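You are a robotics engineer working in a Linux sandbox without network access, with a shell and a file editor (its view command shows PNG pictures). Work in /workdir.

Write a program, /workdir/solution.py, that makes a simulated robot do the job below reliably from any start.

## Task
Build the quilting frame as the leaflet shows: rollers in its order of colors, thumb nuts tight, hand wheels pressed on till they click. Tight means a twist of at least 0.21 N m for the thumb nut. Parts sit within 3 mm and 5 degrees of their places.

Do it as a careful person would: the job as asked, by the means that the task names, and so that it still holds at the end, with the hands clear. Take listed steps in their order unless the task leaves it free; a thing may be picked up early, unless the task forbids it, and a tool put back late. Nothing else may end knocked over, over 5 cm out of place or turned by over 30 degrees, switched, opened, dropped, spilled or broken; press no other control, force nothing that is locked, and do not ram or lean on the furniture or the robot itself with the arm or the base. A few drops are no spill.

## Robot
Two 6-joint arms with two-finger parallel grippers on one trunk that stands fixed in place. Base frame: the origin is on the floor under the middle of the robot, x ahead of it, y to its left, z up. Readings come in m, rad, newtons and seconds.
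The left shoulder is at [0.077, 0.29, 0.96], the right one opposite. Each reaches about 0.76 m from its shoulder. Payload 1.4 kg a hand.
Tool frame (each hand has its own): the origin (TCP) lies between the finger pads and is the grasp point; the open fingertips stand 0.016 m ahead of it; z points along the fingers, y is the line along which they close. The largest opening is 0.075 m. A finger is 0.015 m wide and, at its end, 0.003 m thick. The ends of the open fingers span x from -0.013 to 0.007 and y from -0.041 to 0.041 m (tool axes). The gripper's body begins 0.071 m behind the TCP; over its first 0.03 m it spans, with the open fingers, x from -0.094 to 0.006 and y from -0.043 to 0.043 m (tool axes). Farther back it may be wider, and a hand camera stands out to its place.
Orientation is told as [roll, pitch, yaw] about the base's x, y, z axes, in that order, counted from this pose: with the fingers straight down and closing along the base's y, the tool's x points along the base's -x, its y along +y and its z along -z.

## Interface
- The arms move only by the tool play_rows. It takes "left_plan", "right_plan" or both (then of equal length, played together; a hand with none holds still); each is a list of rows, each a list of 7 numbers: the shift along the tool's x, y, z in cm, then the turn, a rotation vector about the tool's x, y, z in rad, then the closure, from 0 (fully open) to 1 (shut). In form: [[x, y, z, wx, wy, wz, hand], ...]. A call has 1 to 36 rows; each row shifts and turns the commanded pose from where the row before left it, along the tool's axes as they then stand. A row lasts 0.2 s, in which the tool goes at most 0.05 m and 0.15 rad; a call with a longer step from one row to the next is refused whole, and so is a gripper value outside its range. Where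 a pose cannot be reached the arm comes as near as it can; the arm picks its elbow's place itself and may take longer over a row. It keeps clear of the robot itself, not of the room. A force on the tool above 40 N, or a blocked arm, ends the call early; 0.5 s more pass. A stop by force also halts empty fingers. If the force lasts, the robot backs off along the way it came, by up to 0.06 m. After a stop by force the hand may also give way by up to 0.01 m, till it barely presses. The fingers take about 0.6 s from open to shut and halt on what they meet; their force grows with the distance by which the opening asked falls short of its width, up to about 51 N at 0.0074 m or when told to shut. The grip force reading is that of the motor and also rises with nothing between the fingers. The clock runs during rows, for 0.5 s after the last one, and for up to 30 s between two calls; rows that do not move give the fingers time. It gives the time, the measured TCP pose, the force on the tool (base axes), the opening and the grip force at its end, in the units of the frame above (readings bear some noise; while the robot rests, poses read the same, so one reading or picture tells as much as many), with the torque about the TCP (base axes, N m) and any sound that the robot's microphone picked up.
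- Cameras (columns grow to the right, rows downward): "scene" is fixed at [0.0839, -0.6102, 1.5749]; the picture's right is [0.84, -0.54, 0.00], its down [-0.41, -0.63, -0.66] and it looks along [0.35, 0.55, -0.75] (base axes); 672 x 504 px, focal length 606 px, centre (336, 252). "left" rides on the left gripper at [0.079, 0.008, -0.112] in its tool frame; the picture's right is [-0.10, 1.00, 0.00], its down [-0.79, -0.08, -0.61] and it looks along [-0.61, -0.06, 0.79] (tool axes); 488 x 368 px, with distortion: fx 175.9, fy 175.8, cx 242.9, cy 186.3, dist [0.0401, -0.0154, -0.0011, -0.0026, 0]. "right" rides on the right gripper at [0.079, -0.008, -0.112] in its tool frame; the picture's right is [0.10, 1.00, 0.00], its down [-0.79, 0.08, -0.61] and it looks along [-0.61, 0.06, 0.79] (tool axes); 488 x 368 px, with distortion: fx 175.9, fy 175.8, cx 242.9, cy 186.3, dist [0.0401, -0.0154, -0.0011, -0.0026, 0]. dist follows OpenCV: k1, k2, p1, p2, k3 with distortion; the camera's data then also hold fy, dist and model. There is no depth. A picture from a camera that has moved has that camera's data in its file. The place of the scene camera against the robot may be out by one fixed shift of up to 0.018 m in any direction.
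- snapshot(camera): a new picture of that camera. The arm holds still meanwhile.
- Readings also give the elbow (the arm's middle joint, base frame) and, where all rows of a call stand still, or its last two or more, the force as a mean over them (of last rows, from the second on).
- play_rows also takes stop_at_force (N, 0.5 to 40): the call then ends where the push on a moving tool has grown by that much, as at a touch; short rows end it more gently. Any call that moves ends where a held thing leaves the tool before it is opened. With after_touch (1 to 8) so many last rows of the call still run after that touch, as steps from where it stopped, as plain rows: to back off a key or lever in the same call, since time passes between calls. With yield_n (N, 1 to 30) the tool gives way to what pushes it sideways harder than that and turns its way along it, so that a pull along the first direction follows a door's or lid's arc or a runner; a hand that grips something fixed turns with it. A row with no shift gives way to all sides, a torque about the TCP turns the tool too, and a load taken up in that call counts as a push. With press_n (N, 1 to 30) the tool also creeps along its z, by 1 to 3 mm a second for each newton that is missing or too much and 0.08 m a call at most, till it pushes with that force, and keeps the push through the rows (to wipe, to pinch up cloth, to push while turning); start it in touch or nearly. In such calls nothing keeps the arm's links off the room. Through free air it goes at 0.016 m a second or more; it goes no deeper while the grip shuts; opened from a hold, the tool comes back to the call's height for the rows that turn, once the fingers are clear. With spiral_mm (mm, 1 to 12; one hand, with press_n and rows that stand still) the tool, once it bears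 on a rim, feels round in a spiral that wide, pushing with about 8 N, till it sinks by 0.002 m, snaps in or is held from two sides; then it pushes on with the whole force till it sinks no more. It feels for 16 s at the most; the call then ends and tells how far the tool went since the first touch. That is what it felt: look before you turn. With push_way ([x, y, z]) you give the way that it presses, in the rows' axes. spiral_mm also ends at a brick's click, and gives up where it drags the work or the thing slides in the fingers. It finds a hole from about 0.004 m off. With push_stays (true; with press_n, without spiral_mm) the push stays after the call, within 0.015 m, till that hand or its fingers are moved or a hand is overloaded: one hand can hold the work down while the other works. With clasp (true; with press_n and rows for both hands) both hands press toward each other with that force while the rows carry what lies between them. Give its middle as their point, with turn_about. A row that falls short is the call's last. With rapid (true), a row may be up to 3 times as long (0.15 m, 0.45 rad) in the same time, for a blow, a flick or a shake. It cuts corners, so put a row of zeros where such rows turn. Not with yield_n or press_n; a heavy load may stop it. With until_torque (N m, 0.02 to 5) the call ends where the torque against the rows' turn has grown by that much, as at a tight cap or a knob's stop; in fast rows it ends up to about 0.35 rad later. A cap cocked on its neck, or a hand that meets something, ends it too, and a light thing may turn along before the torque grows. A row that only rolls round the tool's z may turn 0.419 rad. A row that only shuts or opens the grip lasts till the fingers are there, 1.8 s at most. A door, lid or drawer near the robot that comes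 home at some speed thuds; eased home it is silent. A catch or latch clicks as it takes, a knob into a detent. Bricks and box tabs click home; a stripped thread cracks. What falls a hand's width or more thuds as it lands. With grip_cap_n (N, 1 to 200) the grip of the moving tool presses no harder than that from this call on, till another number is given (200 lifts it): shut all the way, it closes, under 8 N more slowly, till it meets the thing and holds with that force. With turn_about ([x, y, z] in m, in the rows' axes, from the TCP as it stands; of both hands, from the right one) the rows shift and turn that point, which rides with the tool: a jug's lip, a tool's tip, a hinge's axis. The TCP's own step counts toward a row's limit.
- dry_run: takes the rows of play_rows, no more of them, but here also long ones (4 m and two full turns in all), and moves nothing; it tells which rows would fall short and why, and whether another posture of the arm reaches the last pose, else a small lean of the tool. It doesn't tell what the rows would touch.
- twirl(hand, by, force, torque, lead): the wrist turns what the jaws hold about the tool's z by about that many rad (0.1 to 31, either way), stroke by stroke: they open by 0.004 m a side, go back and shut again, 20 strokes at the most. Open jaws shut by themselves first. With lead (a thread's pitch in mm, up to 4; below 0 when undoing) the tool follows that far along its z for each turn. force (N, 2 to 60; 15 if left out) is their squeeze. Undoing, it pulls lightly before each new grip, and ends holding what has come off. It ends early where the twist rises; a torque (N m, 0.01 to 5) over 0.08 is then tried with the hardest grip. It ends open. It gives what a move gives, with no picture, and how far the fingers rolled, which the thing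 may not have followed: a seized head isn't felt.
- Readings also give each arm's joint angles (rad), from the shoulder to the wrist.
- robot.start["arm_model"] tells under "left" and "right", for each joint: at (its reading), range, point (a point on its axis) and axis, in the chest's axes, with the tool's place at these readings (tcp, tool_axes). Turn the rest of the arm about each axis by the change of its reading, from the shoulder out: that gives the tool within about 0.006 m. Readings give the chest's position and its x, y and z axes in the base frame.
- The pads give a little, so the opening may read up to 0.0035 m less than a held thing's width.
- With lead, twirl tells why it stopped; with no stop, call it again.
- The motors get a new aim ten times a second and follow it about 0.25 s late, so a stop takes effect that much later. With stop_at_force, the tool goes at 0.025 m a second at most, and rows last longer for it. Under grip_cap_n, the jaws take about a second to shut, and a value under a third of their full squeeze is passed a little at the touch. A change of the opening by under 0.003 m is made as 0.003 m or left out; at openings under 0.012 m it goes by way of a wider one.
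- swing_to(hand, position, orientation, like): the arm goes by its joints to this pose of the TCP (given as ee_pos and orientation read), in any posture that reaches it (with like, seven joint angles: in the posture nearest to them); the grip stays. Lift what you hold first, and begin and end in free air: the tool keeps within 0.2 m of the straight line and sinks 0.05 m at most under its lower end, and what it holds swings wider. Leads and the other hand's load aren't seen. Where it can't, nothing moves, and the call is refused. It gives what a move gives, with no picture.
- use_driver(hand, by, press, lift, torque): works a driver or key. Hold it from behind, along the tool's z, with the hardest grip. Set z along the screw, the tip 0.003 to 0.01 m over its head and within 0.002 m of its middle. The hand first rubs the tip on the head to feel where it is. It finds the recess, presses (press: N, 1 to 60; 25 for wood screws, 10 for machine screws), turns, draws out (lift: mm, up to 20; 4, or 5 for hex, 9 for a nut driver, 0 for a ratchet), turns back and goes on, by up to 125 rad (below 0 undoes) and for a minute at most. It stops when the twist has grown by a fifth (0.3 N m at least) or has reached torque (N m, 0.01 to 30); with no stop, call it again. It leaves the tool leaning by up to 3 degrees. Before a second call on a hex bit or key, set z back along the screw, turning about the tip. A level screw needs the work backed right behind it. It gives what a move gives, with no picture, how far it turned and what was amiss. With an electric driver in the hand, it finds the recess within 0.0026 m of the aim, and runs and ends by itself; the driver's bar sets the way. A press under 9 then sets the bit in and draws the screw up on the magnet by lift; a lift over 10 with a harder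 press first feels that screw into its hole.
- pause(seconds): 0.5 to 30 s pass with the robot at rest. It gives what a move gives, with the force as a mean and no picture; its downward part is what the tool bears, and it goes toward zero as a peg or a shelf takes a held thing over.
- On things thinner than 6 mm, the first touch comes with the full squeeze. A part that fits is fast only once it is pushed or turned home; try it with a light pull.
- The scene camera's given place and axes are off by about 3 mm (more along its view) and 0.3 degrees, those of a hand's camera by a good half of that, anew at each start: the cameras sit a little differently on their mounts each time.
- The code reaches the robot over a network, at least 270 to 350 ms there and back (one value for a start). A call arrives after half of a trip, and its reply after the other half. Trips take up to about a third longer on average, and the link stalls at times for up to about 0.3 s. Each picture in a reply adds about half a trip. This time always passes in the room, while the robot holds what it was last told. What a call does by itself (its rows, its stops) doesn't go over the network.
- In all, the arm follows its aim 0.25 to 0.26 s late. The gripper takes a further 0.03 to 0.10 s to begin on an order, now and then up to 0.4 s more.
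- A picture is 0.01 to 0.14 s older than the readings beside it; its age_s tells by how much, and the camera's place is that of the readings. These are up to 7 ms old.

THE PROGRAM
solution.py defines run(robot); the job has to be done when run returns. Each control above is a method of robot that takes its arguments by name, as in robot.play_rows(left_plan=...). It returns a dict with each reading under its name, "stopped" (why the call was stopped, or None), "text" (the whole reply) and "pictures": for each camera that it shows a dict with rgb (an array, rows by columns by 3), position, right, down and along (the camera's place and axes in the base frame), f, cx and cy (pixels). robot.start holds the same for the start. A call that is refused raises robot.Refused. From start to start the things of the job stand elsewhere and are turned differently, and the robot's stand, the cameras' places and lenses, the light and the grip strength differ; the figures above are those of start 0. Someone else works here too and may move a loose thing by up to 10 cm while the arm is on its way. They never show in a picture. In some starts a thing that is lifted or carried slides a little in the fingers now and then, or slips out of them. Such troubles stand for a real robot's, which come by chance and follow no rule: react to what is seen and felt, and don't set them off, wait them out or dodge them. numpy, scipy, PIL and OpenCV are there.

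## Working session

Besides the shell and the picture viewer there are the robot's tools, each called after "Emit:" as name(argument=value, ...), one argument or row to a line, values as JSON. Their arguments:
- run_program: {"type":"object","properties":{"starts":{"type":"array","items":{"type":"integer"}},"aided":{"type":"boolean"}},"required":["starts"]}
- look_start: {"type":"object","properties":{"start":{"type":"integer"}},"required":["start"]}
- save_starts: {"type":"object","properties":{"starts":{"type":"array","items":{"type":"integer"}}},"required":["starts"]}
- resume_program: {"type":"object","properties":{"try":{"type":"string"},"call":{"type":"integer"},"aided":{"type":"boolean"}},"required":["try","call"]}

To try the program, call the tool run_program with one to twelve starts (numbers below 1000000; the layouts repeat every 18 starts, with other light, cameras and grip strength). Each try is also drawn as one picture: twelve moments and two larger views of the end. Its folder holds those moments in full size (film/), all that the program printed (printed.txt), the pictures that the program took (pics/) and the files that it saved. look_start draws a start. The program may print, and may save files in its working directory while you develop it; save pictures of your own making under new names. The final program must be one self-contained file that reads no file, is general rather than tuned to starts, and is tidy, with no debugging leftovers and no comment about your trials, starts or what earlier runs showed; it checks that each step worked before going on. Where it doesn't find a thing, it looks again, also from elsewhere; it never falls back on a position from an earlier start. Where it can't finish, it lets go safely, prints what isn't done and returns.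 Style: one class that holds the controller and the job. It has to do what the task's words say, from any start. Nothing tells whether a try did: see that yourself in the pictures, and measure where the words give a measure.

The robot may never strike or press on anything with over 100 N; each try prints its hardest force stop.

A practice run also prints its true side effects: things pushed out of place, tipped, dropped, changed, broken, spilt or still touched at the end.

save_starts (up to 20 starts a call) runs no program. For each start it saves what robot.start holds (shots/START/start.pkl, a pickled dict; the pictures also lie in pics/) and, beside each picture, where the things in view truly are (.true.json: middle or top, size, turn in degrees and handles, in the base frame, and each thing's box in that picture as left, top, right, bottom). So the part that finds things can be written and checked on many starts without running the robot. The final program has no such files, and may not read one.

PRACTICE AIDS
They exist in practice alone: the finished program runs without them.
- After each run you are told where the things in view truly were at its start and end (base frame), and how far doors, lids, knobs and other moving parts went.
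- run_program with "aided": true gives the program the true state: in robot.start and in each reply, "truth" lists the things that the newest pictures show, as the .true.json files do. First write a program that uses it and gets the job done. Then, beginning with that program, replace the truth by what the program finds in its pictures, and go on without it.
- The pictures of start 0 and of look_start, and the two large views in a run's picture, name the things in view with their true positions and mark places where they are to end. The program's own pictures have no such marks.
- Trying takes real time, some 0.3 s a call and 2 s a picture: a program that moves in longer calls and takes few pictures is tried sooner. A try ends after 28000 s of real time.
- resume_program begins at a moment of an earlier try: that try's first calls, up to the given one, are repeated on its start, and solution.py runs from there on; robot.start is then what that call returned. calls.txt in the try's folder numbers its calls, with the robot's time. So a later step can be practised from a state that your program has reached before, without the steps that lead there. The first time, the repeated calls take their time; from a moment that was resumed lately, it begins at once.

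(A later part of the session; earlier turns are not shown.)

```bash
cd /workdir; cat src/h_handling.py
```

```text
    # ------------------------------------------------------------ choosing grasps

    def judge(self, arm, tools, rise, opening=0, bodies=None):
        """The merit, up to 1, of tool poses that are reached from the rise; a level push should spare the wrist."""
        angles, above = (self.angles_for(arm, poses) for poses in (tools, shift(*rise) @ tools))
        headroom = (apply(tools, HAND_CORNERS)[..., Z].min(-1) - TABLE) / 0.007
        offsets = apply(tools, [(0, 0, 0), HAND])[..., :2] - self.parking(self.other(arm))[:2, 3]
        apart = (norm(offsets) - (0.135, 0.15)).min(-1) / 0.05
        merit = np.min([comfort(arm, angles), comfort(arm, above), headroom, apart], 0).clip(max=1)
        good = merit > 0.15
        if bodies and good.any():
            free = room(arm.root.T, posture(arm.root.T, tools[good]), np.broadcast_to(opening, good.shape)[good], bodies)
            merit[good] = np.minimum(merit[good], free / 0.7)
        strain = levers(arm.root.T, angles, tools[..., :3, 3], unit(np.array(rise)) * (1, 1, 0))[..., 3:]
        askew = tools[..., :3, Y] @ unit(np.array(rise))
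        return merit - 0.02 * (angles[..., 4] ** 2 + angles[..., 5] ** 2) - 4 * np.abs(strain).max(-1) - 0.2 * askew ** 2

    def rate(self, arm, kind, T, rise=HOVER * UP, spare=GRASP_GAP, bodies=None, tables=GRASPS):
        """The merit of each grasp on each twin of a thing at this pose; under a washer, the fingers must miss its rib."""
        table = tables[kind]
        tools = T @ TWINS[kind] @ table.pose[:, None]
        merit = self.judge(arm, tools, rise, jaws_for(table, spare)[:, None], bodies and bodies + [(T, SHAPES[kind])])
        if bodies and kind == "washer" and T[2, 3] < TABLE + 2 * RIB_TOP:
            merit = np.minimum(merit, self.judge(arm, tools, rise, table.width[:, None], bodies))
        return merit

    def plan_carry(self, kind, start, goal, rise, bodies, arms, free=False, tables=GRASPS):
        """The arm and grasp that best take a thing from one pose to another, where there may be nothing in the way."""
        plans = []
        for arm in arms:
            taking = self.rate(arm, kind, start, bodies=bodies, tables=tables)
            if taking.max() > 0.15:
                giving = self.rate(arm, kind, goal, rise, RELEASE_GAP, None if free else bodies, tables)
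                merit = np.minimum(taking.max(1), giving.max(1))
                i = np.argmax(merit - tables[kind].cost + 0.2 * (taking.max(1) + giving.max(1)) - (merit < 0.15))
                plans.append(Bag(arm=arm, merit=merit[i], grasp=tables[kind][i],
                                 start=TWINS[kind][taking[i].argmax()], goal=TWINS[kind][giving[i].argmax()]))
        return max(plans, key=lambda plan: plan.merit - 25 * plan.grasp.sink, default=Bag(merit=-1))

    def free_ribs(self, without=None):
        """The washers' places on the strip's rib where none is known to lie."""
        taken = [self.pose(washer)[:3, 3] for washer in self.loose("washer") if washer is not without]
        ribs = [strip.T @ T for strip in self.all_of("strip") if not strip.lost for T in HOLDERS["washer"][2]]
        return [T for T in ribs if all(norm(T[:3, 3] - point) > 0.035 for point in taken)]

    def free_places(self, thing, drops):
        """Pairs of poses, clear of all else, in which the thing could be let go and come to rest, and a toll for each."""
        kind, bodies, places = thing.kind, self.obstacles([thing]), []
        lifted = [(shift(0, 0, 0.03) @ T, solids) for T, solids in bodies]
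        for rolls in [(0, 0)] + drops:
            drop, rest = (resting(SHAPES[kind], roll) for roll in rolls)
            yaws = [0] if kind in ROUND and not rolls[0] else np.arange(0, 360, 45) * DEG
            for x, y, yaw in itertools.product((0.045, 0.09, 0.14, 0.2), np.arange(-0.36, 0.37, 0.06), yaws):
                T = self.table.T @ shift(self.table.near + x, y, 0) @ turn(Z, yaw)
                points = apply(T @ rest, SKINS[kind][::3])
                on_table = apply(inv(self.table.T), points)[:, 0].min() > self.table.near + 0.015
                if on_table and clearance(points + 0.03 * UP, lifted).min() > 0.022:
                    places.append((T @ drop, T @ rest, 0.1 * (rolls[0] != rolls[1] or kind in ("washer", *COLORS))))
        if kind == "washer":
            places += [(T, T, 0) for T in self.free_ribs(thing)]
        places.append((thing.origin, thing.origin, 0 if self.could_rest(kind, thing.origin, [thing]) else 9))
        return map(np.array, zip(*places))

    def plan_stopover(self, thing, goal, rise):
        """The first move of the best way to the goal over the table: for a new grasp, the other hand or to set it upright.

        The places are first rated as if nothing stood near them, and in full only as they come to look best.
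        """
        kind, bodies, start = thing.kind, self.obstacles([thing]), self.pose(thing)
        fallen = kind in DROPS and start[2, 2] < 0.9
        tables = ALL_GRASPS if fallen else GRASPS
        drops, rests, tolls = self.free_places(thing, DROPS[kind] if fallen else [])

        def merits(T, *more, bodies=None):
            return np.array([self.rate(arm, kind, T, *more, bodies=bodies, tables=tables).max(1) - 0.5 * tables[kind].cost
                             for arm in self.arms.values()], np.float32)

        def shared(a, b):
            return np.minimum(a, b).max((-1, -2))

        leaving, arriving = merits(start, bodies=bodies), merits(goal, rise, RELEASE_GAP, bodies=bodies)
        arriving[:, len(GRASPS[kind]):] = -1
        giving, taking = np.array([merits(T) for T in drops]), np.array([merits(T) for T in rests])
        hops, checked = np.array([shared(row, giving) for row in taking]), set()
        while True:
            first, value, choices = shared(leaving, giving) - tolls, shared(taking, arriving), []
            for _ in range(3):
                onward = 0.8 * np.minimum(hops - tolls, value)
                choices.append(np.where(onward.max(1) > value, onward.argmax(1), np.arange(len(value))))
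                value = np.maximum(value, onward.max(1))
            merit = np.minimum(first, value)
            way = [np.argmax(merit + 0.1 * (first + value) - 0.1 * norm((rests - start)[:, :3, 3]) - (merit < 0.1))]
            for choice in choices[::-1]:
                way.append(choice[way[-1]])
            if checked.issuperset(way) or merit[way[0]] < 0.1:
                plan = self.plan_carry(kind, start, drops[way[0]], HOVER * UP, bodies, self.arms.values(), tables=tables)
                return Bag(thing=thing, plan=plan, drop=drops[way[0]], rest=rests[way[0]], merit=min(merit[way[0]], plan.merit))
            for i in set(way) - checked:
                giving[i], taking[i] = merits(drops[i], HOVER * UP, RELEASE_GAP, bodies=bodies), merits(rests[i], bodies=bodies)
                hops[i], hops[:, i] = shared(taking[i], giving), shared(taking, giving[i])
                checked.add(i)

    # ------------------------------------------------------------ taking and setting down

    def sight(self, arm, thing):
        """Makes sure that the thing still lies where the hand is about to take it."""
        before = self.pose(thing)
        self.loosen(thing, spread(2.5, 1.5) * RESTING * (thing.seat is None))
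        self.look(arm)
        if thing.shown > 5 and thing.match < 0.3 and thing.seat is None:
            thing.lost = True
            raise Trouble(f"the {thing.kind} is no longer in its place")
        if norm(gap(self.pose(thing), before)[:3]) > 0.008 and thing.seat is None:
            raise Trouble(f"the {thing.kind} has moved")

    def reach_for(self, thing, plan, hover=HOVER):
        """Brings the open fingers round the thing as planned."""
        arm, way = plan.arm, along_pads(self.pose(thing) @ plan.start @ plan.grasp.pose, UP)

        def target(height):
            return shift(*way * height / way[Z]) @ self.pose(thing) @ plan.start @ plan.grasp.pose

        arm.grasp = plan.grasp
        self.travel(arm, target(hover), jaws_for(plan.grasp, GRASP_GAP))
        self.sight(arm, thing)
        top = apply(self.pose(thing), SKINS[thing.kind])[:, 2].max()
        above = max(top + 0.004 - apply(target(0), FINGER_SKINS[1][:, :3])[:, 2].min(), 0.006)
        arm.way_out = hover * way
        self.glide(arm, target(above + 0.008))
        self.steer(arm, target(above))
        self.sight(arm, thing)
        for height in (0.5 * above, -plan.grasp.sink):
            self.steer(arm, target(height))
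        if gap(self.pose(arm.tool), target(0))[Z] > 0.006:
            raise Trouble(f"the fingers do not get down beside the {thing.kind}")

    @staticmethod
    def grips(arm):
        return abs(arm.opening - arm.grasp.width + 0.0015) < 0.003

    def take(self, thing, plan):
        """Grips the thing as planned and lifts it, off the studs or its journal if it is on the frame."""
        arm = plan.arm
        self.park(self.other(arm))
        self.reach_for(thing, plan)
        if thing.parent is None:
            thing.origin = thing.T
        self.set_jaws([(arm, 0)])
        if not self.grips(arm):
            self.loosen(thing, ROUGH[thing.kind] * RESTING)
            raise Trouble(f"the fingers shut to {arm.opening:.4f} m on the {thing.kind}")
        arm.way_out = max(HOVER, (STUD_TOP + 0.02 - thing.T[2, 3]) * (thing.parent is self.base)) * UP
        if thing.kind == "wheel" and self.seat_near(thing, 0.02):
            arm.way_out = self.pose(self.base)[:3, :3] @ RIGHT * 0.04
        held = inv(self.pose(arm.tool)) @ self.pose(thing) @ plan.start
        self.attach(thing, arm.tool, spread((0.8, 0.2, 0.8), 1), self.pose(arm.tool) @ self.squared(held, plan.grasp.pose))
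        arm.held, thing.seat = thing, None
        self.withdraw([arm])
        self.look_at_held(arm)

    @staticmethod
    def squared(held, grasp):
        """A thing's pose in the tool's frame once the pads have left it only its offset along them from the grasp."""
        offset = held @ grasp
        return shift(*offset[:3, 3] * (1, 0, 1)) @ turn(Y, np.arctan2(offset[0, 2], offset[2, 2])) @ inv(grasp)

    def look_at_held(self, arm, slide=1, far=False):
        """Looks at what the hand holds, allowing that it has slid along the pads: a little, or even far if that fits better."""
        thing = arm.held
        if not self.grips(arm):
            raise Trouble(f"the {thing.kind} has slipped from the fingers")
        views = [self.snap(arm)] + ([self.snap()] if far and thing.kind not in ROUND else [])
        most = min(5, 0.25 * SIZES[thing.kind] / MM)
        near, wide = slide * spread((1, 0.05, 1), (0.1, 1.5, 0.1)), spread((most, 0.3, most), (0.3, 6, 0.3))
        (poses, cov), trials = self.remember(), []
        for sigma, order in [(near, views)] + [(wide, views), (wide, views[::-1])] * far:
            self.restore(poses, cov.copy())
            self.loosen(thing, sigma)
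            merit = 0
            for view in order:
                self.study(view)
                merit += (thing.match - 0.5) * thing.shown + (sigma is near) * (2 + 0.04 * thing.shown)
            trials.append((merit, self.remember()))
        self.restore(*max(trials, key=lambda trial: trial[0])[1])
        if far: self.say("HELD", thing.kind, [(round(m, 1), (gap(st[0][self.nodes.index(thing) if 0 else [n is thing for n in self.nodes].index(True)], poses[[n is thing for n in self.nodes].index(True)]) * U).round(1)) for m, st in trials])  # DEV
        return self.study(views[0]) if far else views[0]

    def tool_for(self, arm, T):
        """The tool's pose that brings what it holds to T."""
        return T @ inv(arm.held.T)

    def release(self, arm, parent=None, T=None):
        thing = arm.held
        self.attach(thing, parent, spread(1.5, 1.5) * RESTING, T)
        arm.held, arm.way_out = None, 0.05 * along_pads(self.pose(arm.tool), arm.way_out)
        self.set_jaws([(arm, jaws_for(arm.grasp, RELEASE_GAP))])
        self.withdraw([arm])

    def set_down(self, arm, drop, rest):
        """Lets what the hand holds go on the table in the one pose, and sees it come to rest in the other."""
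        thing = arm.held
        self.travel(arm, shift(0, 0, 0.03) @ self.tool_for(arm, drop))
        self.look_at_held(arm, far=True)
        arm.way_out = HOVER * UP
        for height in (0.012, 0.004, -0.001):
            self.steer(arm, shift(0, 0, height) @ self.tool_for(arm, drop))
        self.release(arm, None, shift(*gap(self.pose(thing), drop)[:2], 0) @ rest)
        self.sight(arm, thing)

    # ------------------------------------------------------------ parts that no hand can take

    def handiness(self, thing, T):
        """How well the better hand could take the thing at this pose."""
        bodies, cost = self.obstacles([thing]), ALL_GRASPS[thing.kind].cost
        return max(np.max(self.rate(arm, thing.kind, T, bodies=bodies, tables=ALL_GRASPS).max(1) - 0.5 * cost)
                   for arm in self.arms.values())

    def plan_drag(self, thing):
        """The best way to drag a thing over the table with the fingertips on its top, a little behind its middle."""
        T, bodies, plans = self.pose(thing), self.obstacles([thing]), []
        points = apply(T, SKINS[thing.kind])
        top = np.r_[(points.min(0) + points.max(0))[:2] / 2, points[:, 2].max()]
        lifted = [(shift(0, 0, 0.03) @ B, solids) for B, solids in bodies]
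        least = min(0.005, clearance(points + 0.03 * UP, lifted).min() - MM)
        hands = np.array([pointing((0, 0, 0), 0, tilt * DEG) @ turn(Z, roll * DEG) @ shift(0, 0, -FINGERTIP)
                          for tilt in range(0, 80, 5) for roll in (-90, 0, 90)])
        hands[:, :3, 3] -= [tips[tips[:, 2] < tips[:, 2].min() + MM].mean(0) for tips in apply(hands, TIP_CORNERS)]
        for angle, length in itertools.product(np.arange(0, 360, 30) * DEG, (0.035, 0.07)):
            move = length * turn(Z, angle)[:3, X]
            path = np.vstack([points + part * move for part in np.linspace(0.1, 1, 7)])
            ahead, aside, _ = apply(inv(self.table.T), [top, top + move]).T
            inside = ahead[1] > self.table.near + 0.04 and abs(aside[1]) < max(0.38, abs(aside[0]))
            if not inside or clearance(path + 0.03 * UP, lifted).min() < least:
                continue
            gain = self.handiness(thing, shift(*move) @ T)
            for arm in self.arms.values():
                swing = np.arctan2(*(top - arm.foot[:3, 3])[1::-1])
                tools = shift(*top - 0.01 * unit(move)) @ turn(Z, swing) @ hands
                merit = np.minimum(self.judge(arm, shift(0, 0, 0.004) @ tools, LOW_HOVER * UP, 0, self.obstacles()),
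                                   self.judge(arm, shift(*move) @ tools, LOW_HOVER * UP, 0, bodies))
                plans.append(Bag(arm=arm, tool=inv(T) @ tools[merit.argmax()], move=move,
                                 merit=min(gain, 3 * merit.max()) + 0.1 * merit.max()))
        return max(plans, key=lambda plan: plan.merit, default=Bag(merit=-1))

    def drag(self, thing):
        """Drags a thing that lies on the bare table to where it is handier, if there is such a place; tells whether it did."""
        plan, raised = self.plan_drag(thing), apply(self.pose(thing), SKINS[thing.kind])[:, 2].min() > TABLE + 0.006
        if raised or plan.merit < max(self.handiness(thing, self.pose(thing)), 0.1) + 0.15:
            return False
        arm = plan.arm
        self.park(self.other(arm))
        self.travel(arm, shift(0, 0, LOW_HOVER) @ self.pose(thing) @ plan.tool, 0)
        arm.way_out = LOW_HOVER * UP
        self.sight(arm, thing)
        start = self.pose(thing) @ plan.tool
        for height in (0.015, 0.005, 0):
            self.steer(arm, shift(0, 0, height) @ start)
        ahead = arm.bias + self.strain(arm, self.pose(thing)[:3, 3], -4 * UP)
        self.play([(arm, [self.angles_for(arm, start) + ahead])], pace=0.004, still=2)
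        touch = self.pose(arm.tool)
        self.play([(arm, self.angles_for(arm, between(start, shift(*plan.move) @ start, 12)) + ahead)], pace=0.006, still=2)
        moved = gap(self.pose(arm.tool), touch)[:2]
        self.attach(thing, None, ROUGH[thing.kind] * RESTING, shift(*moved, 0) @ self.pose(thing))
        self.relax([arm])
        self.withdraw([arm])
        self.sight(arm, thing)
        return True
```

```bash
cd /workdir; cat src/f_motion.py src/i_job.py
```

```text
    # ------------------------------------------------------------ moving the arms

    def set_angles(self, arm, reading):
        angles = posture(arm.foot, reading)
        arm.play = np.clip(arm.play - (angles - arm.angles), -BACKLASH, BACKLASH)
        arm.angles = angles

    def note(self, reply):
        """Takes in the readings of a reply; after a stop or a pose out of reach, the command is near the reading."""
        self.reply, self.heard = reply, self.heard + str(reply.get("heard", ""))
        self.halt = reply["stopped"] or next((key for key in reply if "hand out of reach" in key), "")
        for arm in self.arms.values():
            reading = self.reading(arm)
            self.set_angles(arm, reading)
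            arm.opening = reply[arm.name + "_opening"]
            if self.halt:
                arm.command, arm.trips = reading, 0

    def angles_for(self, arm, T, straightest=-np.pi):
        """What the joints must read for the tool to truly stand at these poses."""
        true = posture(arm.root.T, T @ inv(arm.tool.T), straightest)
        return true - self.bend(arm, true)

    def play(self, courses, pace=0.04, still=0, **options):
        """Runs arms together through equally many postures; a course is (arm, postures) or has closures too."""
        ways = [[arm.command, *links(arm.foot, np.asarray(postures))[-1]] for arm, postures, *_ in courses]
        limits = (pace, (0.42 if options.get("rapid") else 0.14) * min(1, pace / 0.02))
        sizes = [[norm(gap(B, A).reshape(2, 3)) / limits for A, B in zip(way, way[1:])] for way in ways]
        counts = np.ceil(np.max(sizes, (0, 2))).clip(1).astype(int)
        plans = {}
        for (arm, postures, *closures), way in zip(courses, ways):
            closures = closures[0] if closures else [arm.closure] * len(postures)
            poses = np.concatenate([[way[0]]] + [between(A, B, n) for A, B, n in zip(way, way[1:], counts)])
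            steps = inv(poses[:-1]) @ poses[1:]
            turns = Rotation.from_matrix(steps[:, :3, :3]).as_rotvec()
            rows = np.c_[100 * steps[:, :3, 3], turns, np.repeat(closures, counts)].tolist()
            arm.command, arm.closure = way[-1], float(closures[-1])
            plans[arm.name + "_plan"] = rows + [[0.0] * 6 + [arm.closure]] * still
        for first in range(0, counts.sum() + still, 36):
            self.note(self.robot.play_rows(**{key: rows[first:first + 36] for key, rows in plans.items()}, **options))
            if self.halt:
                return False
        return True

    def steer(self, arm, T, learning=0.1):
        """One slow step to the pose, commanded ahead by what the joints' friction holds back.

        The sticky wrist joints are left alone where they are nearly right; the others make up for them.
        Of what the step misses, the share called learning is added to later commands.
        """
        start, point = arm.angles, self.reading(arm)[:3, 3]
        need = self.angles_for(arm, T) - start
        moves = np.array([levers(arm.foot, start, point, way) for way in np.eye(3)])
        idle = need[3:] * (np.abs(need[3:]) < 0.006)
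        need += np.r_[np.linalg.solve(moves[:, :3], moves[:, 3:] @ idle), -idle]
        share = np.clip(np.abs(need) / 0.004, 0, 1)
        lead = np.clip(posture(arm.foot, arm.command) - start - arm.bias, -FRICTION, FRICTION)
        lead += share * (np.sign(need) * FRICTION - lead)
        if not self.play([(arm, [start + need + lead + arm.bias])], pace=0.002, still=2):
            raise Trouble(f"the {arm.name} hand did not get through: {self.halt}")
        arm.bias = np.clip(arm.bias + learning * share * (start + need - arm.angles), -0.02, 0.02)

    def straight(self, moves, pace):
        """The courses that take each arm's tool along a straight line to its pose."""
        count = int(max(norm(gap(T, self.pose(arm.tool))[:3]) for arm, T in moves) / pace) + 1
        ways = [(arm, self.angles_for(arm, between(self.pose(arm.tool), T, count), -1.03)) for arm, T in moves]
        return [(arm, (way + arm.bias).clip(*limits(arm))) for arm, way in ways]

    def glide(self, arm, T, pace=0.02):
        self.run_free(self.straight([(arm, T)], pace), 1.2 * pace)

    def strain(self, arm, point, force, torque=0):
        """How far the joints must be commanded ahead for the hand to exert a force at a point, and a torque."""
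        return levers(arm.root.T, arm.angles + self.bend(arm, arm.angles), point, force, torque) / STIFFNESS

    def relax(self, arms):
        """Takes the strain off the arms: they are told to be where they are."""
        self.play([(arm, [arm.angles]) for arm in arms], pace=0.012, still=1)

    def set_jaws(self, openings, **options):
        """Opens or shuts each hand to its width and waits for the fingers."""
        self.play([(arm, [posture(arm.foot, arm.command)], [np.clip(1 - width / STROKE, 0, 1)])
                   for arm, width in openings], still=2, **options)

    def obstacles(self, without=(), arms=()):
        skipped = [*without, *(arm.held for arm in self.arms.values())]
        bodies = [(self.pose(t), SHAPES[t.kind]) for t in self.present() if not any(t is s for s in skipped)]
        bodies += [(self.table.T, self.table.fence), (np.eye(4), TRUNK)]
        for arm in arms:
            joints = links(arm.root.T, arm.angles + arm.joints.T)
            bodies += [(joints[-1], PALM + LENS)] + [(joints[i], solids) for i, solids in LIMBS.items()]
        return bodies

    def other(self, arm):
        return self.arms[ARMS[arm.name == ARMS[0]]]

    def load(self, arm):
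        """The surface of what the arm holds, in the tool's frame."""
        if arm.held is None:
            return np.zeros((0, 4))
        points = apply(arm.held.T, SKINS[arm.held.kind])
        return np.c_[points, np.full(len(points), 0.008)]

    def route(self, arm, T, opening):
        """Postures from here to the pose: the plain swing of the joints, lifted and drawn in as far as needed."""
        start, end = arm.angles + self.bend(arm, arm.angles), posture(arm.root.T, T @ inv(arm.tool.T))
        plain = links(arm.root.T, np.linspace(start, end, 12))[-1]
        length = norm(np.diff(plain[:, :3, 3], axis=0)).sum() + 0.2 * np.abs(end - start).max()
        count = int(length / 0.03) + 2
        plain = links(arm.root.T, np.linspace(start, end, count))[-1]
        inward = unit((arm.root.T[:3, 3] - plain[:, :3, 3]) * (1, 1, 0))
        ease = np.sin(np.linspace(0, np.pi, count))[:, None] ** 0.7
        bodies, load, best = self.obstacles(arms=[self.other(arm)]), self.load(arm), (-9, None)
        low, high = limits(arm) + arm.joints.T + [[0.02], [-0.02]]
        for level, drawn in ((0, 0), (0.15, 0), (0.19, 0), (0.19, 0.05), (0.23, 0.05), (0.23, 0.12), (0.28, 0.16)):
            middle = plain.copy()
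            middle[:, 2, 3] = np.maximum(middle[:, 2, 3], TABLE + level)
            middle[:, :3, 3] += drawn * ease * inward
            rise, sink = (int(abs(middle[i, 2, 3] - plain[i, 2, 3]) / 0.03) + 1 for i in (0, -1))
            way = np.concatenate([[plain[0]], between(plain[0], middle[0], rise), middle[1:],
                                  between(middle[-1], plain[-1], sink)])
            way = posture(arm.root.T, way, min(start[2], end[2], -0.85)).clip(low, high)
            way = way[np.r_[True, norm(np.diff(way, axis=0)) > 1e-4]]
            fine = (np.repeat(way, 2, 0)[1:] + np.repeat(way, 2, 0)[:-1]) / 2
            free = room(arm.root.T, fine, opening, bodies, load, extra=0.008)
            gone = np.r_[0, norm(np.diff(links(arm.root.T, fine)[-1][:, :3, 3], axis=0)).cumsum()] / 0.2
            wanted = np.minimum(np.minimum(free[0] + gone, free[-1] + gone[-1] - gone) - 0.05, 1)
            merit = min(1, 1 + np.min((free - wanted) / wanted.clip(0.3)))
            best = max(best, (merit - 0.3 * level - 0.3 * drawn, way), key=lambda option: option[0])
            if merit == 1:
                break
        if best[0] < 0.3:
            raise NoWay(f"the {arm.name} arm finds no free way")
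        return best[1] - self.bend(arm, best[1])

    def run_free(self, courses, pace):
        """Runs courses through free air; where the arms then come to rest tells what they are commanded to."""
        rests = []
        for arm, postures, *_ in courses:
            rests.append(arm.angles)
            for angles in postures:
                rests[-1] = np.clip(rests[-1], angles - FRICTION, angles + FRICTION)
        if not self.play(courses, pace, still=3):
            raise Trouble(f"an arm did not get through: {self.halt}")
        for (arm, *_), rest in zip(courses, rests):
            arm.trips, arm.bias = arm.trips + 1, np.zeros(6)
            drift = gap(self.reading(arm), links(arm.foot, rest)[-1])
            arm.command = nudge(arm.command, drift * (1 if norm(drift[:3]) > 0.008 else max(1 / arm.trips, 0.2)))

    def travel(self, arm, T, opening=None):
        """Goes through free space to the pose, the fingers meanwhile taking the opening."""
        closure = arm.closure if opening is None else np.clip(1 - opening / STROKE, 0, 1)
        way = self.route(arm, T, max(arm.opening, opening or 0))
        arm.way_out = None
        self.run_free([(arm, way, [arm.closure] * (len(way) // 2) + [closure] * (len(way) - len(way) // 2))], 0.045)

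    def withdraw(self, arms):
        """Draws the hands straight back out of the work, the way they came."""
        moves = [(arm, shift(*arm.way_out) @ self.pose(arm.tool)) for arm in arms if arm.way_out is not None]
        for _ in range(2):
            if any(norm(gap(T, self.pose(arm.tool))[:3]) > 0.009 for arm, T in moves):
                self.run_free(self.straight(moves, 0.015), 0.018)
        for arm in arms:
            arm.way_out = None

    def parking(self, arm):
        """The pose in which a hand is out of the way, in front of its shoulder."""
        return pointing((*arm.foot[:2, 3] + 0.22 * self.table.T[:2, X], TABLE + 0.24), heading(self.table.T), 15 * DEG)

    def park(self, arm):
        if norm(gap(self.parking(arm), self.pose(arm.tool))[:3]) > 0.03:
            self.travel(arm, self.parking(arm))

    def snap(self, arm=None):
        """A picture from an arm's camera or the fixed one, with the robot's state when it was taken."""
        name = arm.name if arm else "scene"
        view = make_view(self.robot.snapshot(camera=name)["pictures"][name])
        if arm:
            self.set_angles(arm, view.T @ inv(arm.mount))
        view.arm, view.camera = arm, arm.lens if arm else self.scene
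        view.state = [(a.angles, a.play, a.opening) for a in self.arms.values()]
        view.T, view.shares = self.pose(view.camera), None
        return view

    @contextmanager
    def as_in(self, view):
        """For a while, the arms count as standing where they stood when the picture was taken."""
        def swap(states):
            before = [(arm.angles, arm.play, arm.opening) for arm in self.arms.values()]
            for arm, state in zip(self.arms.values(), states):
                arm.angles, arm.play, arm.opening = state
            return before

        now = swap(view.state)
        try:
            yield
        finally:
            swap(now)

    def study(self, view, least=0.35):
        with self.as_in(view):
            self.forget_slack(view)
            self.absorb(view, least)
        return view

    def look(self, arm=None):
        return self.study(self.snap(arm))

    # ------------------------------------------------------------ the survey

    def search_for(self, kind, views):
        """Looks in the pictures for the lost things of a kind, in their holder if they have one."""
        lost = [thing for thing in self.all_of(kind) if thing.lost]
        holder, extent, places = HOLDERS.get(kind, (None, None, ()))
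        holders = [thing.T for thing in self.all_of(holder) if not thing.lost]
        if lost and kind == "cradle":
            self.find_cradle(lost[0], views)
        elif lost and holders:
            self.find(lost, views, [(RESTS[kind][0], (holders[0], extent))], [holders[0] @ T for T in places])
        elif lost and kind != "washer":
            self.find(lost, views, [(RESTS[kind][0], None)])

    def survey(self):
        """Finds the table and all that is on it, and learns the robot's errors on the way."""
        for group in INVENTORY:
            for kind, count in group.items():
                for _ in range(count):
                    self.add_thing(kind, np.eye(4), SLACK)
        (self.base,), (leaflet,) = self.all_of("base"), self.all_of("leaflet")
        views = [self.snap()]
        self.find_table(views)
        for yaws in ((-20, 15, -20, 20, -15, 10), (20, -20, 20, -15, 25, -20, 30), (0, -40, 40, -40, 0)):
            views += [self.view_of(T[:3, 3], distance=0.22) for T in self.free_ribs()] + self.sweep(np.array(yaws) * DEG)
            for group in INVENTORY:
                for kind in group:
                    self.search_for(kind, views)
                self.calibrate(views)
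            self.find_table(views)
            if not any(thing.lost for thing in self.things):
                break
        if self.base.lost or leaflet.lost:
            raise Trouble("the base or the leaflet is not to be found")
        self.home = self.pose(self.base)
        sheet = inv(self.table.T) @ leaflet.T @ shift(-0.004, 0, 0) @ turn(Y, LEAFLET_LEAN)
        self.table.fence[-1] = box((0, 0.1), both(LEAFLET_WIDTH / 2 + 0.01), (0, LEAFLET_LENGTH + 0.01), "unknown", sheet)
        self.table.backdrop.append(self.table.fence[-1])
        leaflet.lost = True
        self.stages = make_stages(self.read_leaflet(leaflet.T, views))

    def read_leaflet(self, T, views):
        """The rollers' colors, from the tape on, as the leaflet's view from above shows them against its paper."""
        sheet, readings = T @ turn(Y, LEAFLET_LEAN - 90 * DEG), []
        for _ in range(4):
            for view, offset in itertools.product(views, np.arange(-8, 9, 2) * MM):
                pixels = plane_pixels(view, sheet, STRIPES + offset, STRIPE_MIDDLE + np.arange(-16, 80, 2) * MM)
                tones = cv2.remap(view.tone, pixels, None, cv2.INTER_LINEAR)
                inks = np.median(tones[:, :17], 1) - np.median(tones[:, 34:], (0, 1))
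                readings += [(norm(inks - [INKS[color] for color in order]).max(), order)
                             for order in itertools.permutations(COLORS)]
            self.say("LEAFLET", sorted(readings)[0], min(r for r in readings if r[1] != min(readings)[1]))  # DEV
            if min(readings)[0] < 0.25:
                return min(readings)[1]
            views = [self.study(self.view_of(apply(T, (-0.05, STRIPE_MIDDLE, 0)), distance=0.25))]
        raise Trouble("the leaflet cannot be read")

    # ------------------------------------------------------------ drawing the frame into reach

    def loose(self, kind):
        return [thing for thing in self.all_of(kind) if not thing.lost and thing.seat is None]

    def frame_parts(self):
        return [thing for thing in self.things if thing is self.base or thing.parent is self.base]

    def stands(self):
        """The poses to which the frame can slide without touching anything or leaving the table."""
        now = self.pose(self.base)
        rim = skin(SHAPES["base"][:1], 0.012)
        rim = rim[np.any(np.abs(rim[:, :2]) > (0.11, 0.122), 1)] + (0, 0, 0.01)
        bodies = [(shift(0, 0, 0.01) @ T, solids) for T, solids in self.obstacles(self.frame_parts())]
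        least = min(0.012, clearance(apply(now, rim), bodies).min() - MM)
        middle = apply(inv(self.table.T), self.home[:3, 3])
        for x, y, yaw in itertools.product(np.arange(-0.09, 0.01, 0.015), (0.02, 0, -0.02, -0.04, -0.07, -0.1),
                                           (26, 18, 9, 0, -9, -18, -24)):
            T = self.table.T @ shift(*(middle + (x, y, 0))) @ turn(Z, yaw * DEG)
            points = apply(between(now, T, 7), rim)
            inside = apply(inv(self.table.T), points[-1])[:, 0].min() > self.table.near
            if inside and clearance(points.reshape(-1, 3), bodies).min() > least:
                yield T

    def takings(self, fittings, without=()):
        """For each loose part that these fittings need, the merit of each arm's grasps on it."""
        return [(t.kind, np.array([self.rate(arm, t.kind, self.pose(t), bodies=self.obstacles([t, *without])).max(1)
                                   for arm in self.arms.values()]))
                for kind in dict.fromkeys(fitting.kind for fitting in fittings) for t in self.loose(kind)]

    def ease(self, fittings, stand, takings, bodies=None):
        """How easily the fittings get their parts, each the handiest one left, with the frame at this stand."""
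        merits, takings = [], list(takings)
        for f in fittings:
            goal, rise = stand @ f.goal, stand[:3, :3] @ f.rise
            giving = [self.rate(arm, f.kind, goal, rise, RELEASE_GAP, bodies).max(1) for arm in self.arms.values()]
            ways = [np.max(np.minimum(np.maximum(taking, 0.4 * (kind == "wheel")), giving) - 0.5 * GRASPS[kind].cost)
                    if kind == f.kind else -9 for kind, taking in takings]
            merits.append(max(ways + [-1]))
            if merits[-1] > -1:
                takings.pop(np.argmax(ways))
            if f.kind == "nut":
                turning = 2 * self.plan_strokes(stand @ f.seat, bodies).merit
                merits[-1] = turning if f.thing else min(3 * merits[-1], turning)
            if f.kind == "wheel":
                merits[-1] = min(merits[-1], self.plan_backing(self.arms["left"], stand, f, bodies)[0])
            bodies = bodies and bodies + [(stand @ f.seat, SHAPES[f.kind])]
        return (2 * min(merits) + np.mean(merits)) / 3

    def best_stand(self, fittings, favored):
        """Where the frame should stand for these fittings; the likeliest stands are rated again with all that is near."""
        takings, now, best = self.takings(fittings, self.frame_parts()), self.base.T, (-9, favored)
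        tolls = [(0, favored)] + [(0.1 + norm(gap(T, favored) * (1, 1, 1, 0, 0, 0.2)), T) for T in self.stands()]
        hopes = [(self.ease(fittings, T, takings) - toll, toll, T) for toll, T in tolls]
        for hope, toll, T in sorted(hopes, key=lambda option: -option[0])[:60]:
            if hope > best[0] + 0.02:
                self.base.T = T
                merit = self.ease(fittings, T, self.takings(fittings), self.obstacles()) - toll
                best = max(best, (merit, T), key=lambda option: option[0])
        self.base.T = now
        self.options = [best]  # DEV
        return best[1]

    def plan_slide(self, goal):
        """The parts and grasps by which to slide the frame: a hand on each side, or else one on the side that goes farther."""
        now = self.pose(self.base)
        sides = [max((t for t in self.all_of("cheek", "rail") if t.seat is not None and side * t.T[1, 3] > 0),
                     key=lambda t: t.T[2, 3]) for side in (1, -1)]
        farther = max(sides, key=lambda part: norm(gap(goal @ part.T, now @ part.T)[:3]))
        for holds in (zip(sides, self.arms.values()), [(farther, *self.arms.values())]):
            plans = [(part, self.plan_carry(part.kind, now @ part.T, goal @ part.T, HOVER * UP, self.obstacles([part]), arms, True))
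                     for part, *arms in holds]
            if all(plan.merit > 0.2 for _, plan in plans):
                return plans
        return []

    def slide_frame(self, goal):
        """Takes the frame by its sides and slides it to the goal; the soft arms are led on by what they lag."""
        plans = self.plan_slide(goal)
        if not plans or norm(gap(goal, self.pose(self.base)) * (1, 1, 1, 0, 0, 0.15)) < 0.015:
            return
        arms = [plan.arm for _, plan in plans]
        if len(arms) == 1:
            self.park(self.other(arms[0]))
        for part, plan in plans:
            self.reach_for(part, plan)
        self.set_jaws([(arm, 0) for arm in arms])
        start = now = self.pose(self.base)
        holds = [inv(now) @ self.pose(arm.tool) for arm in arms]
        aim = goal
        for _ in range(2):
            way = between(start, aim, int(norm(gap(aim, start) * (1, 1, 1, 0, 0, 0.15)) / 0.008) + 1)
            if not self.play([(arm, self.angles_for(arm, way @ hold)) for arm, hold in zip(arms, holds)], 0.012, 2):
                break
            lag = np.mean([gap(goal, self.pose(arm.tool) @ inv(hold)) for arm, hold in zip(arms, holds)], 0)
            start, aim = aim, nudge(aim, 0.8 * lag * (1, 1, 0, 0, 0, 1))
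        self.relax(arms)
        moved = np.mean([gap(self.pose(arm.tool) @ inv(hold), now) for arm, hold in zip(arms, holds)], 0)
        self.attach(self.base, None, spread(3, 1.5) * RESTING, nudge(now, moved * (1, 1, 0, 0, 0, 1)))
        self.set_jaws([(arm, 0.02 + 2 * GRASP_GAP) for arm in arms])
        self.withdraw(arms)
        for arm in arms:
            self.check_frame(self.look(arm))
```

```bash
cd /workdir; cat src/e_belief.py src/g_finding.py
```

```text
# ---------------------------------------------------------------- the builder

SLACK = spread(0.7, 0.15)
RESTING = np.array([1, 1, 0.02, 0.02, 0.02, 1])


class Trouble(Exception):
    """A step did not work out."""


class NoWay(Trouble):
    """There is no free path to a pose."""


class Builder:
    def __init__(self, robot):
        self.robot = robot
        self.reply = robot.start
        self.rng = np.random.default_rng(0)
        self.cov = np.zeros((0, 0))
        self.nodes, self.things = [], []
        self.table = self.base = self.home = None
        self.stages, self.heard, self.halt = [], "", ""
        self.scene = self.add_node(make_view(robot.start["pictures"]["scene"]).T, None, spread(11, 0.3))
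        self.arms = {name: self.add_arm(name) for name in ARMS}
        self.untaught = self.remember()

    # ------------------------------------------------------------ what is believed to be where

    def add_node(self, T, parent, sigma, **more):
        """A pose that the filter estimates, given in the frame of its parent."""
        n = len(self.cov)
        self.cov = np.pad(self.cov, (0, 6))
        self.cov[n:, n:] = np.diag(sigma ** 2)
        self.nodes.append(Bag(T=T, parent=parent, at=slice(n, n + 6), arm=None))
        vars(self.nodes[-1]).update(more)
        return self.nodes[-1]

    def add_arm(self, name):
        """The chain from an arm's foot to its camera; the joints' node holds their offsets in place of a pose."""
        arm = Bag(name=name, foot=shift(*self.reply["chest position"]) @ SHOULDER[name], play=np.zeros(6), held=None)
        reading = self.reading(arm)
        arm.angles = arm.seen_at = posture(arm.foot, reading)
        arm.command, arm.bias, arm.trips, arm.opening, arm.closure = reading, np.zeros(6), 0, STROKE, 0.0
        arm.way_out = arm.grasp = None
        arm.mount = inv(reading) @ make_view(self.reply["pictures"][name]).T
        arm.root = self.add_node(arm.foot, None, spread((9, 5, 5), 0.8))
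        arm.joints = self.add_node(np.zeros(6), arm.root, np.array([0.7, 1, 0.7, 2.6, 1.5, 1.2]) * DEG, arm=arm)
        arm.tool = self.add_node(np.eye(4), arm.joints, SLACK)
        arm.lens = self.add_node(arm.mount, arm.tool, spread((1.6, 1.3, 2), 0.2))
        return arm

    def add_thing(self, kind, T, sigma):
        self.things.append(self.add_node(T, None, sigma, kind=kind, lost=True, seat=None))
        return self.things[-1]

    def all_of(self, *kinds):
        return [thing for thing in self.things if thing.kind in kinds]

    def present(self):
        """The things whose places are known."""
        return [thing for thing in self.things if not (thing.lost or thing.parent is self.base and self.base.lost)]

    def reading(self, arm):
        R = Rotation.from_euler("xyz", self.reply[arm.name + "_orientation"]).as_matrix()
        return frame(R, self.reply[arm.name + "_ee_pos"]) @ DOWN

    def bend(self, arm, angles):
        """What the joints truly stand at, less what they read."""
        return arm.joints.T + arm.play + droop(arm.foot, angles)

    def chain(self, node):
        """A node's pose in the world, and the twist that each entry of the filter's state gives it."""
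        if node is None:
            return np.eye(4), np.zeros((6, len(self.cov)))
        above, effect = self.chain(node.parent)
        if node.arm:
            *joints, T = links(above, node.arm.angles + self.bend(node.arm, node.arm.angles))
            axes = np.array([F[:3, k] for F, k in zip(joints, JOINT_AXES)])
            effect[:, node.at] = np.c_[np.cross([F[:3, 3] for F in joints], axes), axes].T
        else:
            T, R = above @ node.T, above[:3, :3]
            effect[:, node.at] = np.block([[R, np.cross(T[:3, 3], R.T).T], [0 * R, R]])
        return T, effect

    def pose(self, node):
        if node is None:
            return np.eye(4)
        if node.arm:
            return links(self.pose(node.parent), node.arm.angles + self.bend(node.arm, node.arm.angles))[-1]
        return self.pose(node.parent) @ node.T

    def loosen(self, node, sigma):
        """Adds doubt to a pose, along its parent's axes."""
        self.cov[node.at, node.at] += np.diag(sigma ** 2)

    def attach(self, node, parent, sigma, T=None):
        """Hands a thing to a new parent, where it is or at the world pose T, and forgets how well that was known."""
        node.T = inv(self.pose(parent)) @ (self.pose(node) if T is None else T)
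        node.parent = parent
        self.cov[node.at] = self.cov[:, node.at] = 0
        self.loosen(node, sigma)

    def correct(self, before, change):
        for node, T in zip(self.nodes, before):
            node.T = T + change[node.at] if node.arm else nudge(T, change[node.at])

    def remember(self):
        return [node.T for node in self.nodes], self.cov.copy()

    def restore(self, poses, cov):
        self.correct(poses, np.zeros(len(cov)))
        self.cov = cov

    def forget_slack(self, view):
        """An arm's local error fades as it moves away from where the last picture measured it."""
        arm = view.arm
        if arm is None:
            return
        kept = np.exp(-norm(arm.angles - arm.seen_at) / 0.5)
        arm.tool.T = nudge(np.eye(4), kept * gap(arm.tool.T, np.eye(4)))
        self.cov[arm.tool.at] *= kept
        self.cov[:, arm.tool.at] *= kept
        self.loosen(arm.tool, SLACK * np.sqrt(1.3 - kept ** 2))
        arm.seen_at = arm.angles

    def screens(self, camera):
        """The shelf and the robot, which only hide things from a camera."""
        bodies = [(self.table.T, self.table.fence[:1])] if self.table else []
        for arm in self.arms.values():
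            T = self.pose(arm.tool)
            bodies += [(T, PALM)] + [(T @ shift(0, side * arm.opening / 2, 0), FINGERS[side]) for side in FINGERS]
            if camera is not arm.lens:
                joints = links(arm.root.T, arm.angles + arm.joints.T)
                bodies += [(T, LENS)] + [(joints[i], solids) for i, solids in LIMBS.items()]
        return bodies

    def bodies_in(self, view, things):
        """All that a picture may show, these things first."""
        view.T = self.pose(view.camera)
        others = [thing for thing in self.things if not thing.lost and not any(thing is t for t in things)]
        bodies = [(self.pose(thing), SHAPES[thing.kind]) for thing in things + others]
        return bodies + self.screens(view.camera) + [(self.table.T, self.table.backdrop)]

    def edges_in(self, view, things):
        return visible_edges(view, self.bodies_in(view, things), len(things))

    def painted(self, view, thing):
        """The share of the pixels where a thing should be that show its paint, not that behind it; a half if few tell."""
        bodies = self.bodies_in(view, [thing])
        corners = project(view, apply(bodies[0][0], SKINS[thing.kind]))
        low, high = np.clip([corners.min(0) - 10, corners.max(0) + 10], 0, view.size - 1).astype(int)
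        columns, rows = np.mgrid[low[0]:high[0] + 1, low[1]:high[1] + 1].reshape(2, -1)
        ways, tones = rays(view, np.c_[columns, rows]), view.tone[rows, columns]
        (_, body, paint, _), (_, _, behind, _) = (cast(view.T[:3, 3], ways, bodies[first:]) for first in (0, 1))
        own, other = ((tones - TONES[paints]) * (0.5, 1, 1) for paints in (paint, behind))
        tint = np.median(np.vstack([other[(body != 0) & np.isfinite(other[:, 0])], np.zeros(3)]), 0)
        telling = (body == 0) & (norm(own - other) > 0.2)
        return (np.sum(norm(own - tint)[telling] < norm(other - tint)[telling]) + 10) / (telling.sum() + 20)

    def linearize(self, view, things, edges):
        """Places the edges; returns the twist against the camera that the state gives each thing."""
        view.T, moved = self.chain(view.camera)
        poses, effects = zip(*map(self.chain, things))
        place_edges(view, edges, np.array(poses))
        return np.vstack([effect - moved for effect in effects])

    def fit(self, view, things, least):
        """Lays the things' outlines on the picture and, if they match well enough, takes the result in."""
        before, change = [node.T for node in self.nodes], np.zeros(len(self.cov))
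        edges = self.edges_in(view, things)
        for thing in things:
            thing.shown = thing.match = thing.ends = 0
        for scale in (1, 0.3, 0, 0, 0):
            if edges.weight.sum() < 4:
                self.correct(before, 0 * change)
                return False
            effect = self.linearize(view, things, edges)
            lever = np.zeros((len(edges.owner), len(things), 6))
            lever[np.arange(len(lever)), edges.owner] = edges.lever
            lever = lever.reshape(len(lever), -1)
            link = self.cov @ effect.T
            prior = effect @ link
            if scale:
                sizes, modes = np.linalg.eig(prior @ (lever.T * edges.weight) @ lever / edges.weight.sum())
                order = [i for i in np.argsort(-sizes.real)[:7] if sizes[i].real * scale ** 2 > 0.25]
                if not order or sizes[order[0]].real * scale ** 2 < 0.8:
                    continue
                pull = (lever.T * edges.weight) @ lever @ modes[:, order].real
                moves = scale * link @ pull / np.sqrt(np.sum(pull * (prior @ pull), 0))
                change = change + moves @ search(view, edges, lever @ effect @ moves, self.rng)
                self.correct(before, change)
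                edges = self.edges_in(view, things)
                continue
            offset, trust = locate(view, edges, 2)
            aim, rest = offset + lever @ effect @ change, offset
            for width in (1, 0.5, 0.4):
                weight = edges.weight * trust / (1 + (rest / width) ** 2) ** 2 / 0.6 ** 2
                info = (lever.T * weight) @ lever
                gain = link @ np.linalg.inv(np.eye(len(info)) + info @ prior)
                change = gain @ (lever.T * weight) @ aim
                rest = aim - lever @ effect @ change
            self.correct(before, change)
        good = edges.weight * np.minimum(2 * trust, 1) / (1 + (rest / 0.8) ** 4)
        for i, thing in enumerate(things):
            thing.shown = edges.weight[edges.owner == i].sum()
            thing.match = good[edges.owner == i].sum() / max(thing.shown, 1e-9)
            ends = (edges.owner == i) & (np.abs(edges.local[:, 0]) > 0.107)
            thing.ends = np.sum(good[ends] - 0.5 * edges.weight[ends])
        getattr(view, 'edges', []).append((edges, rest))  # DEV
        if good.sum() < least * edges.weight.sum():
            self.correct(before, 0 * change)
            return False
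        self.cov = self.cov - gain @ info @ link.T
        self.cov = (self.cov + self.cov.T) / 2
        return True

    def doubt(self, thing):
        """How far off, roughly, the ends of a thing may be against its parent."""
        return np.sqrt(np.diag(self.cov)[thing.at] @ np.repeat([1, SIZES[thing.kind] ** 2], 3))

    def absorb(self, view, least):
        """Fits the well-known things together, which settles the camera, and then each doubtful one."""
        view.edges = []  # DEV
        things = sorted(self.present(), key=lambda thing: -SIZES[thing.kind])
        sure = [thing for thing in things if self.doubt(thing) < 3 * MM]
        for thing in sure:
            self.loosen(thing, spread(0.06, 0.02) * RESTING)
        doubtful = [thing for thing in things if not any(thing is t for t in sure)]
        if sure:
            self.fit(view, sure, least)
        for thing in doubtful:
            self.fit(view, [thing], 0.45)
        view.T = self.pose(view.camera)


    # ------------------------------------------------------------ finding things

    def prepare(self, view):
        """Notes for each pixel the height of the nearest known body, and which paint it shows."""
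        with self.as_in(view):
            view.T = self.pose(view.camera)
            known = [(self.pose(t), SHAPES[t.kind]) for t in self.present()]
            bodies = known + self.screens(view.camera)
        grid = np.stack(np.meshgrid(*(np.arange(1.5, n, 4) for n in view.size)), -1)
        ways = rays(view, grid.reshape(-1, 2))
        depth, body, _, _ = cast(view.T[:3, 3], ways, bodies)
        height = np.where(body >= len(known), 9, np.where(body < 0, 0, view.T[2, 3] + depth * ways[:, 2]))
        height = height.reshape(grid.shape[:2]).astype(np.float32)
        view.cover = cv2.dilate(cv2.resize(height, view.size.tolist(), interpolation=cv2.INTER_NEAREST), np.ones((3, 3)))
        if view.shares is None:
            view.shares = paint_shares(view)

    def find_table(self, views):
        """The table's frame lies on its top, square to the edge that faces the robot, and over the robot's middle."""
        xs, ys = np.arange(-0.1, 1, 0.004), np.arange(-1, 1, 0.004)
        for view in views:
            self.prepare(view)
        share, seen = plan_view(views, PAINT["table"], [shift(0, 0, TABLE)], xs, ys)
        slope = np.stack(np.gradient(cv2.GaussianBlur(share, (0, 0), 1)), -1)
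        rows, columns = np.nonzero(cv2.erode(np.uint8(seen > 0), np.ones((7, 7))) & (norm(slope) > 0.05))
        edges, nears = [], np.arange(0.15, 0.55, 0.002)
        for angle in np.arange(-75, 75, 0.25) * DEG:
            way = turn(Z, angle)[:2, X]
            votes = np.histogram(way @ (xs[rows], ys[columns]), nears, weights=slope[rows, columns] @ way)[0]
            votes = np.convolve(votes, (1, 2, 3, 3, 3, 2, 1), "same")
            edges.append((votes.max(), angle, nears[votes.argmax()] + MM))
        votes, angle, near = max(edges)
        self.say("TABLE", round(votes), angle / DEG, near)  # DEV
        if votes < 30:
            raise Trouble("the table is not in view")
        beyond = box((near + 0.32, 1), (-0.4, 0.3), (0, 0.3), "unknown")
        self.table = Bag(T=turn(Z, angle) @ shift(0, 0, TABLE), near=near,
                         backdrop=[box((near, near + 0.5), both(1), (-0.03, 0), "table")],
                         fence=[box((-0.4, near), (0.44, 1), (-0.5, 0.32), "robot"), beyond])

    def view_of(self, point, yaw=None, distance=0.3):
        """A picture of a place from above, by the free hand that gets there best; without a yaw, from any side."""
        yaw = self.rng.uniform(-1, 1) if yaw is None else yaw
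        offers = []
        for arm in self.arms.values():
            swing = np.arctan2(*(point - arm.foot[:3, 3])[1::-1])
            options = list(itertools.product(np.arange(-60, 61, 15) * DEG, np.arange(0, 50, 10) * DEG))
            poses = np.array([pointing(point, swing + a, tilt) @ shift(0.28 * distance - 0.079, 0, 0.112 - 0.96 * distance)
                              for a, tilt in options])
            angles = posture(arm.root.T, poses)
            free = room(arm.root.T, angles, STROKE, self.obstacles(), self.load(arm), extra=0.02)
            merit = np.minimum(np.minimum(comfort(arm, angles - arm.joints.T), free), 1) - 0.2 * (arm.held is not None)
            offers += [(m - 0.3 * tilt - 0.2 * abs(a - yaw) - 0.3 * norm(point - arm.foot[:3, 3]), arm, T)
                       for m, (a, tilt), T in zip(merit, options, poses) if m > 0.5]
        for _, arm, T in sorted(offers, key=lambda offer: -offer[0])[:12:3]:
            self.park(self.other(arm))
            with suppress(NoWay):
                self.travel(arm, T, None if arm.held else STROKE)
                return self.snap(arm)
        return self.snap()

    def sweep(self, yaws):
        """Pictures all along the table."""
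        views = [self.view_of(apply(self.table.T, (self.table.near + 0.19, y, 0)), yaw)
                 for y, yaw in zip(np.linspace(-0.38, 0.42, len(yaws)), yaws)]
        return views + [self.snap()]

    def propose(self, kind, rest, views, count, area):
        """The likeliest poses of a thing that rests this way, by where its paints show in the plan view."""
        cell = 0.002 if SIZES[kind] < 0.05 else 0.003
        xs, ys = np.arange(self.table.near - 0.04, self.table.near + 0.5, cell), np.arange(-0.56, 0.66, cell)
        marks = []
        for solid in MARKS[kind]:
            corners = apply(rest, solid.corners)
            low, high = corners[:, 2].min(), corners[:, 2].max()
            planes = [self.table.T @ shift(0, 0, low + part * (high - low)) for part in (0.3, 0.8)]
            share, seen = plan_view(views, solid.paint, planes, xs, ys)
            marks.append((corners, np.where(seen > 0, share, 0.15).astype(np.float32)))
        round_ = SIZES[kind] < 0.05 and abs(rest[2, 2]) > 0.9
        span = (-9, 10) if kind == "leaflet" else (0, 1 if round_ else 360 if len(marks) > 1 or abs(rest[2, 2]) < 0.9 else 180)
        yaws = np.arange(*span, 3 if SIZES[kind] > 0.05 else 20) * DEG
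        best, best_yaw = np.full((2, len(xs), len(ys)), -1.0)
        for yaw in yaws:
            merit = np.mean([cv2.filter2D(share, -1, stencil(apply(turn(Z, yaw), corners), cell))
                             for corners, share in marks], 0)
            best_yaw[merit > best], best = yaw, np.maximum(best, merit)
        grid, poses = np.stack(np.meshgrid(xs, ys, indexing="ij"), -1), []
        if area:
            within = inv(area[0]) @ self.table.T
            best[np.any(np.abs(grid @ within[:2, :2].T + within[:2, 3]) > area[1], -1)] = -1
        while len(poses) < count and best.max() > (0.35 * poses[0][0] if poses else 0.05):
            at = np.unravel_index(best.argmax(), best.shape)
            poses.append((best[at], self.table.T @ shift(*grid[at], 0) @ turn(Z, best_yaw[at]) @ rest))
            along, across = np.moveaxis((grid - grid[at]) @ turn(Z, best_yaw[at])[:2, :2], -1, 0)
            best[(np.abs(along) < 0.012 + 0.7 * SIZES[kind]) & (np.abs(across) < 0.02)] = -1
        return poses

    def richest(self, views, things):
        """The pictures, those first that show most of the things."""
        def shown(view):
            with self.as_in(view):
                return self.edges_in(view, things).weight.sum()
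        return sorted(views, key=shown, reverse=True)

    def try_place(self, thing, T, views, free=RESTING):
        """Fits the thing near a pose in the pictures that show it best; gives the match, and changes nothing."""
        before = self.remember()
        self.attach(thing, None, ROUGH[thing.kind] * free, T)
        trial = Bag(good=0, shown=0, ends=0)
        for view in self.richest(views, [thing])[:3]:
            with self.as_in(view):
                self.forget_slack(view)
                self.fit(view, [thing], 0.35)
            trial.good += thing.match * thing.shown
            trial.shown += thing.shown
            trial.ends += thing.ends
        trial.T, trial.match = thing.T, trial.good / (trial.shown + 8)
        self.restore(*before)
        return trial

    def could_rest(self, kind, T, without=()):
        """Whether something bears a thing at this pose, and it sticks in nothing."""
        points, bodies = apply(T, SKINS[kind]), self.obstacles(without)[:-2] + [(self.table.T, self.table.backdrop)]
        core = 0.6 * points + 0.4 * points.mean(0)
        borne = not self.stages or clearance(points, bodies).min() < 0.0055
        return borne and np.mean(clearance(core, bodies) < -0.0025) < 0.1

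    def find(self, things, views, rests, hints=(), free=RESTING, spare=1):
        """Looks for lost things of one kind in the pictures; a roller lies the way round that its ends fit better."""
        kind = things[0].kind
        for view in views:
            self.prepare(view)
        offers, taken = [], [self.pose(thing) for thing in self.all_of(kind) if not thing.lost]
        proposals = [pair for rest, area in rests for pair in self.propose(kind, rest, views, len(things) + spare, area)]
        for merit, T in sorted(proposals, key=lambda pair: -pair[0])[:16] + [(0.2, T) for T in hints]:
            twins = [T, T @ turn(Z, np.pi)] if kind in COLORS else [T]
            trials = sorted((self.try_place(things[0], twin, views, free) for twin in twins), key=lambda trial: -trial.ends)
            trials[0].merit = trials[0].match + 0.5 * merit
            offers.append(trials[0])
        offers.sort(key=lambda offer: -offer.merit)
        self.offers = offers  # DEV
        for offer in offers:
            lost = [thing for thing in things if thing.lost]
            apart = all(norm(apply(inv(T), offer.T[:3, 3]) / (SIZES[kind], 0.015, 1)) > 1 for T in taken)
            likely = offer.match > 0.38 and offer.merit > 0.58
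            if lost and apart and likely and (kind not in PARTS or self.could_rest(kind, offer.T)):
                self.attach(lost[0], None, 0.4 * ROUGH[kind] * free, offer.T)
                lost[0].lost, lost[0].origin = False, offer.T
                taken.append(offer.T)

    def find_cradle(self, cradle, views):
        """The cradle lies under the rollers."""
        rollers = [thing for thing in self.things if thing.kind in COLORS and not thing.lost]
        trials = [self.try_place(cradle, roller.T @ shift(0, y, -CRADLE_AXIS), views)
                  for roller in rollers[:1] for y in SLOTS]
        best = max(trials, key=lambda trial: trial.match, default=None)
        if best and best.match > 0.35:
            self.attach(cradle, None, spread(1.5, 1) * RESTING, best.T)
            cradle.lost = False

    def calibrate(self, views):
        """Learns the errors of arms and cameras afresh from the things found so far."""
        poses, cov = self.untaught
        self.restore(poses, np.pad(cov, (0, len(self.cov) - len(cov))))
        for k in (X, Y):
            together = [node.at.start + k for node in [self.scene] + [arm.root for arm in self.arms.values()]]
            self.cov[np.ix_(together, together)] += 0.008 ** 2
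        found = [thing for thing in self.things if not thing.lost]
        for thing in found:
            self.loosen(thing, spread(1.5, 0.5) * RESTING)
        for view in self.richest(views, found):
            self.study(view, least=0.55)
```

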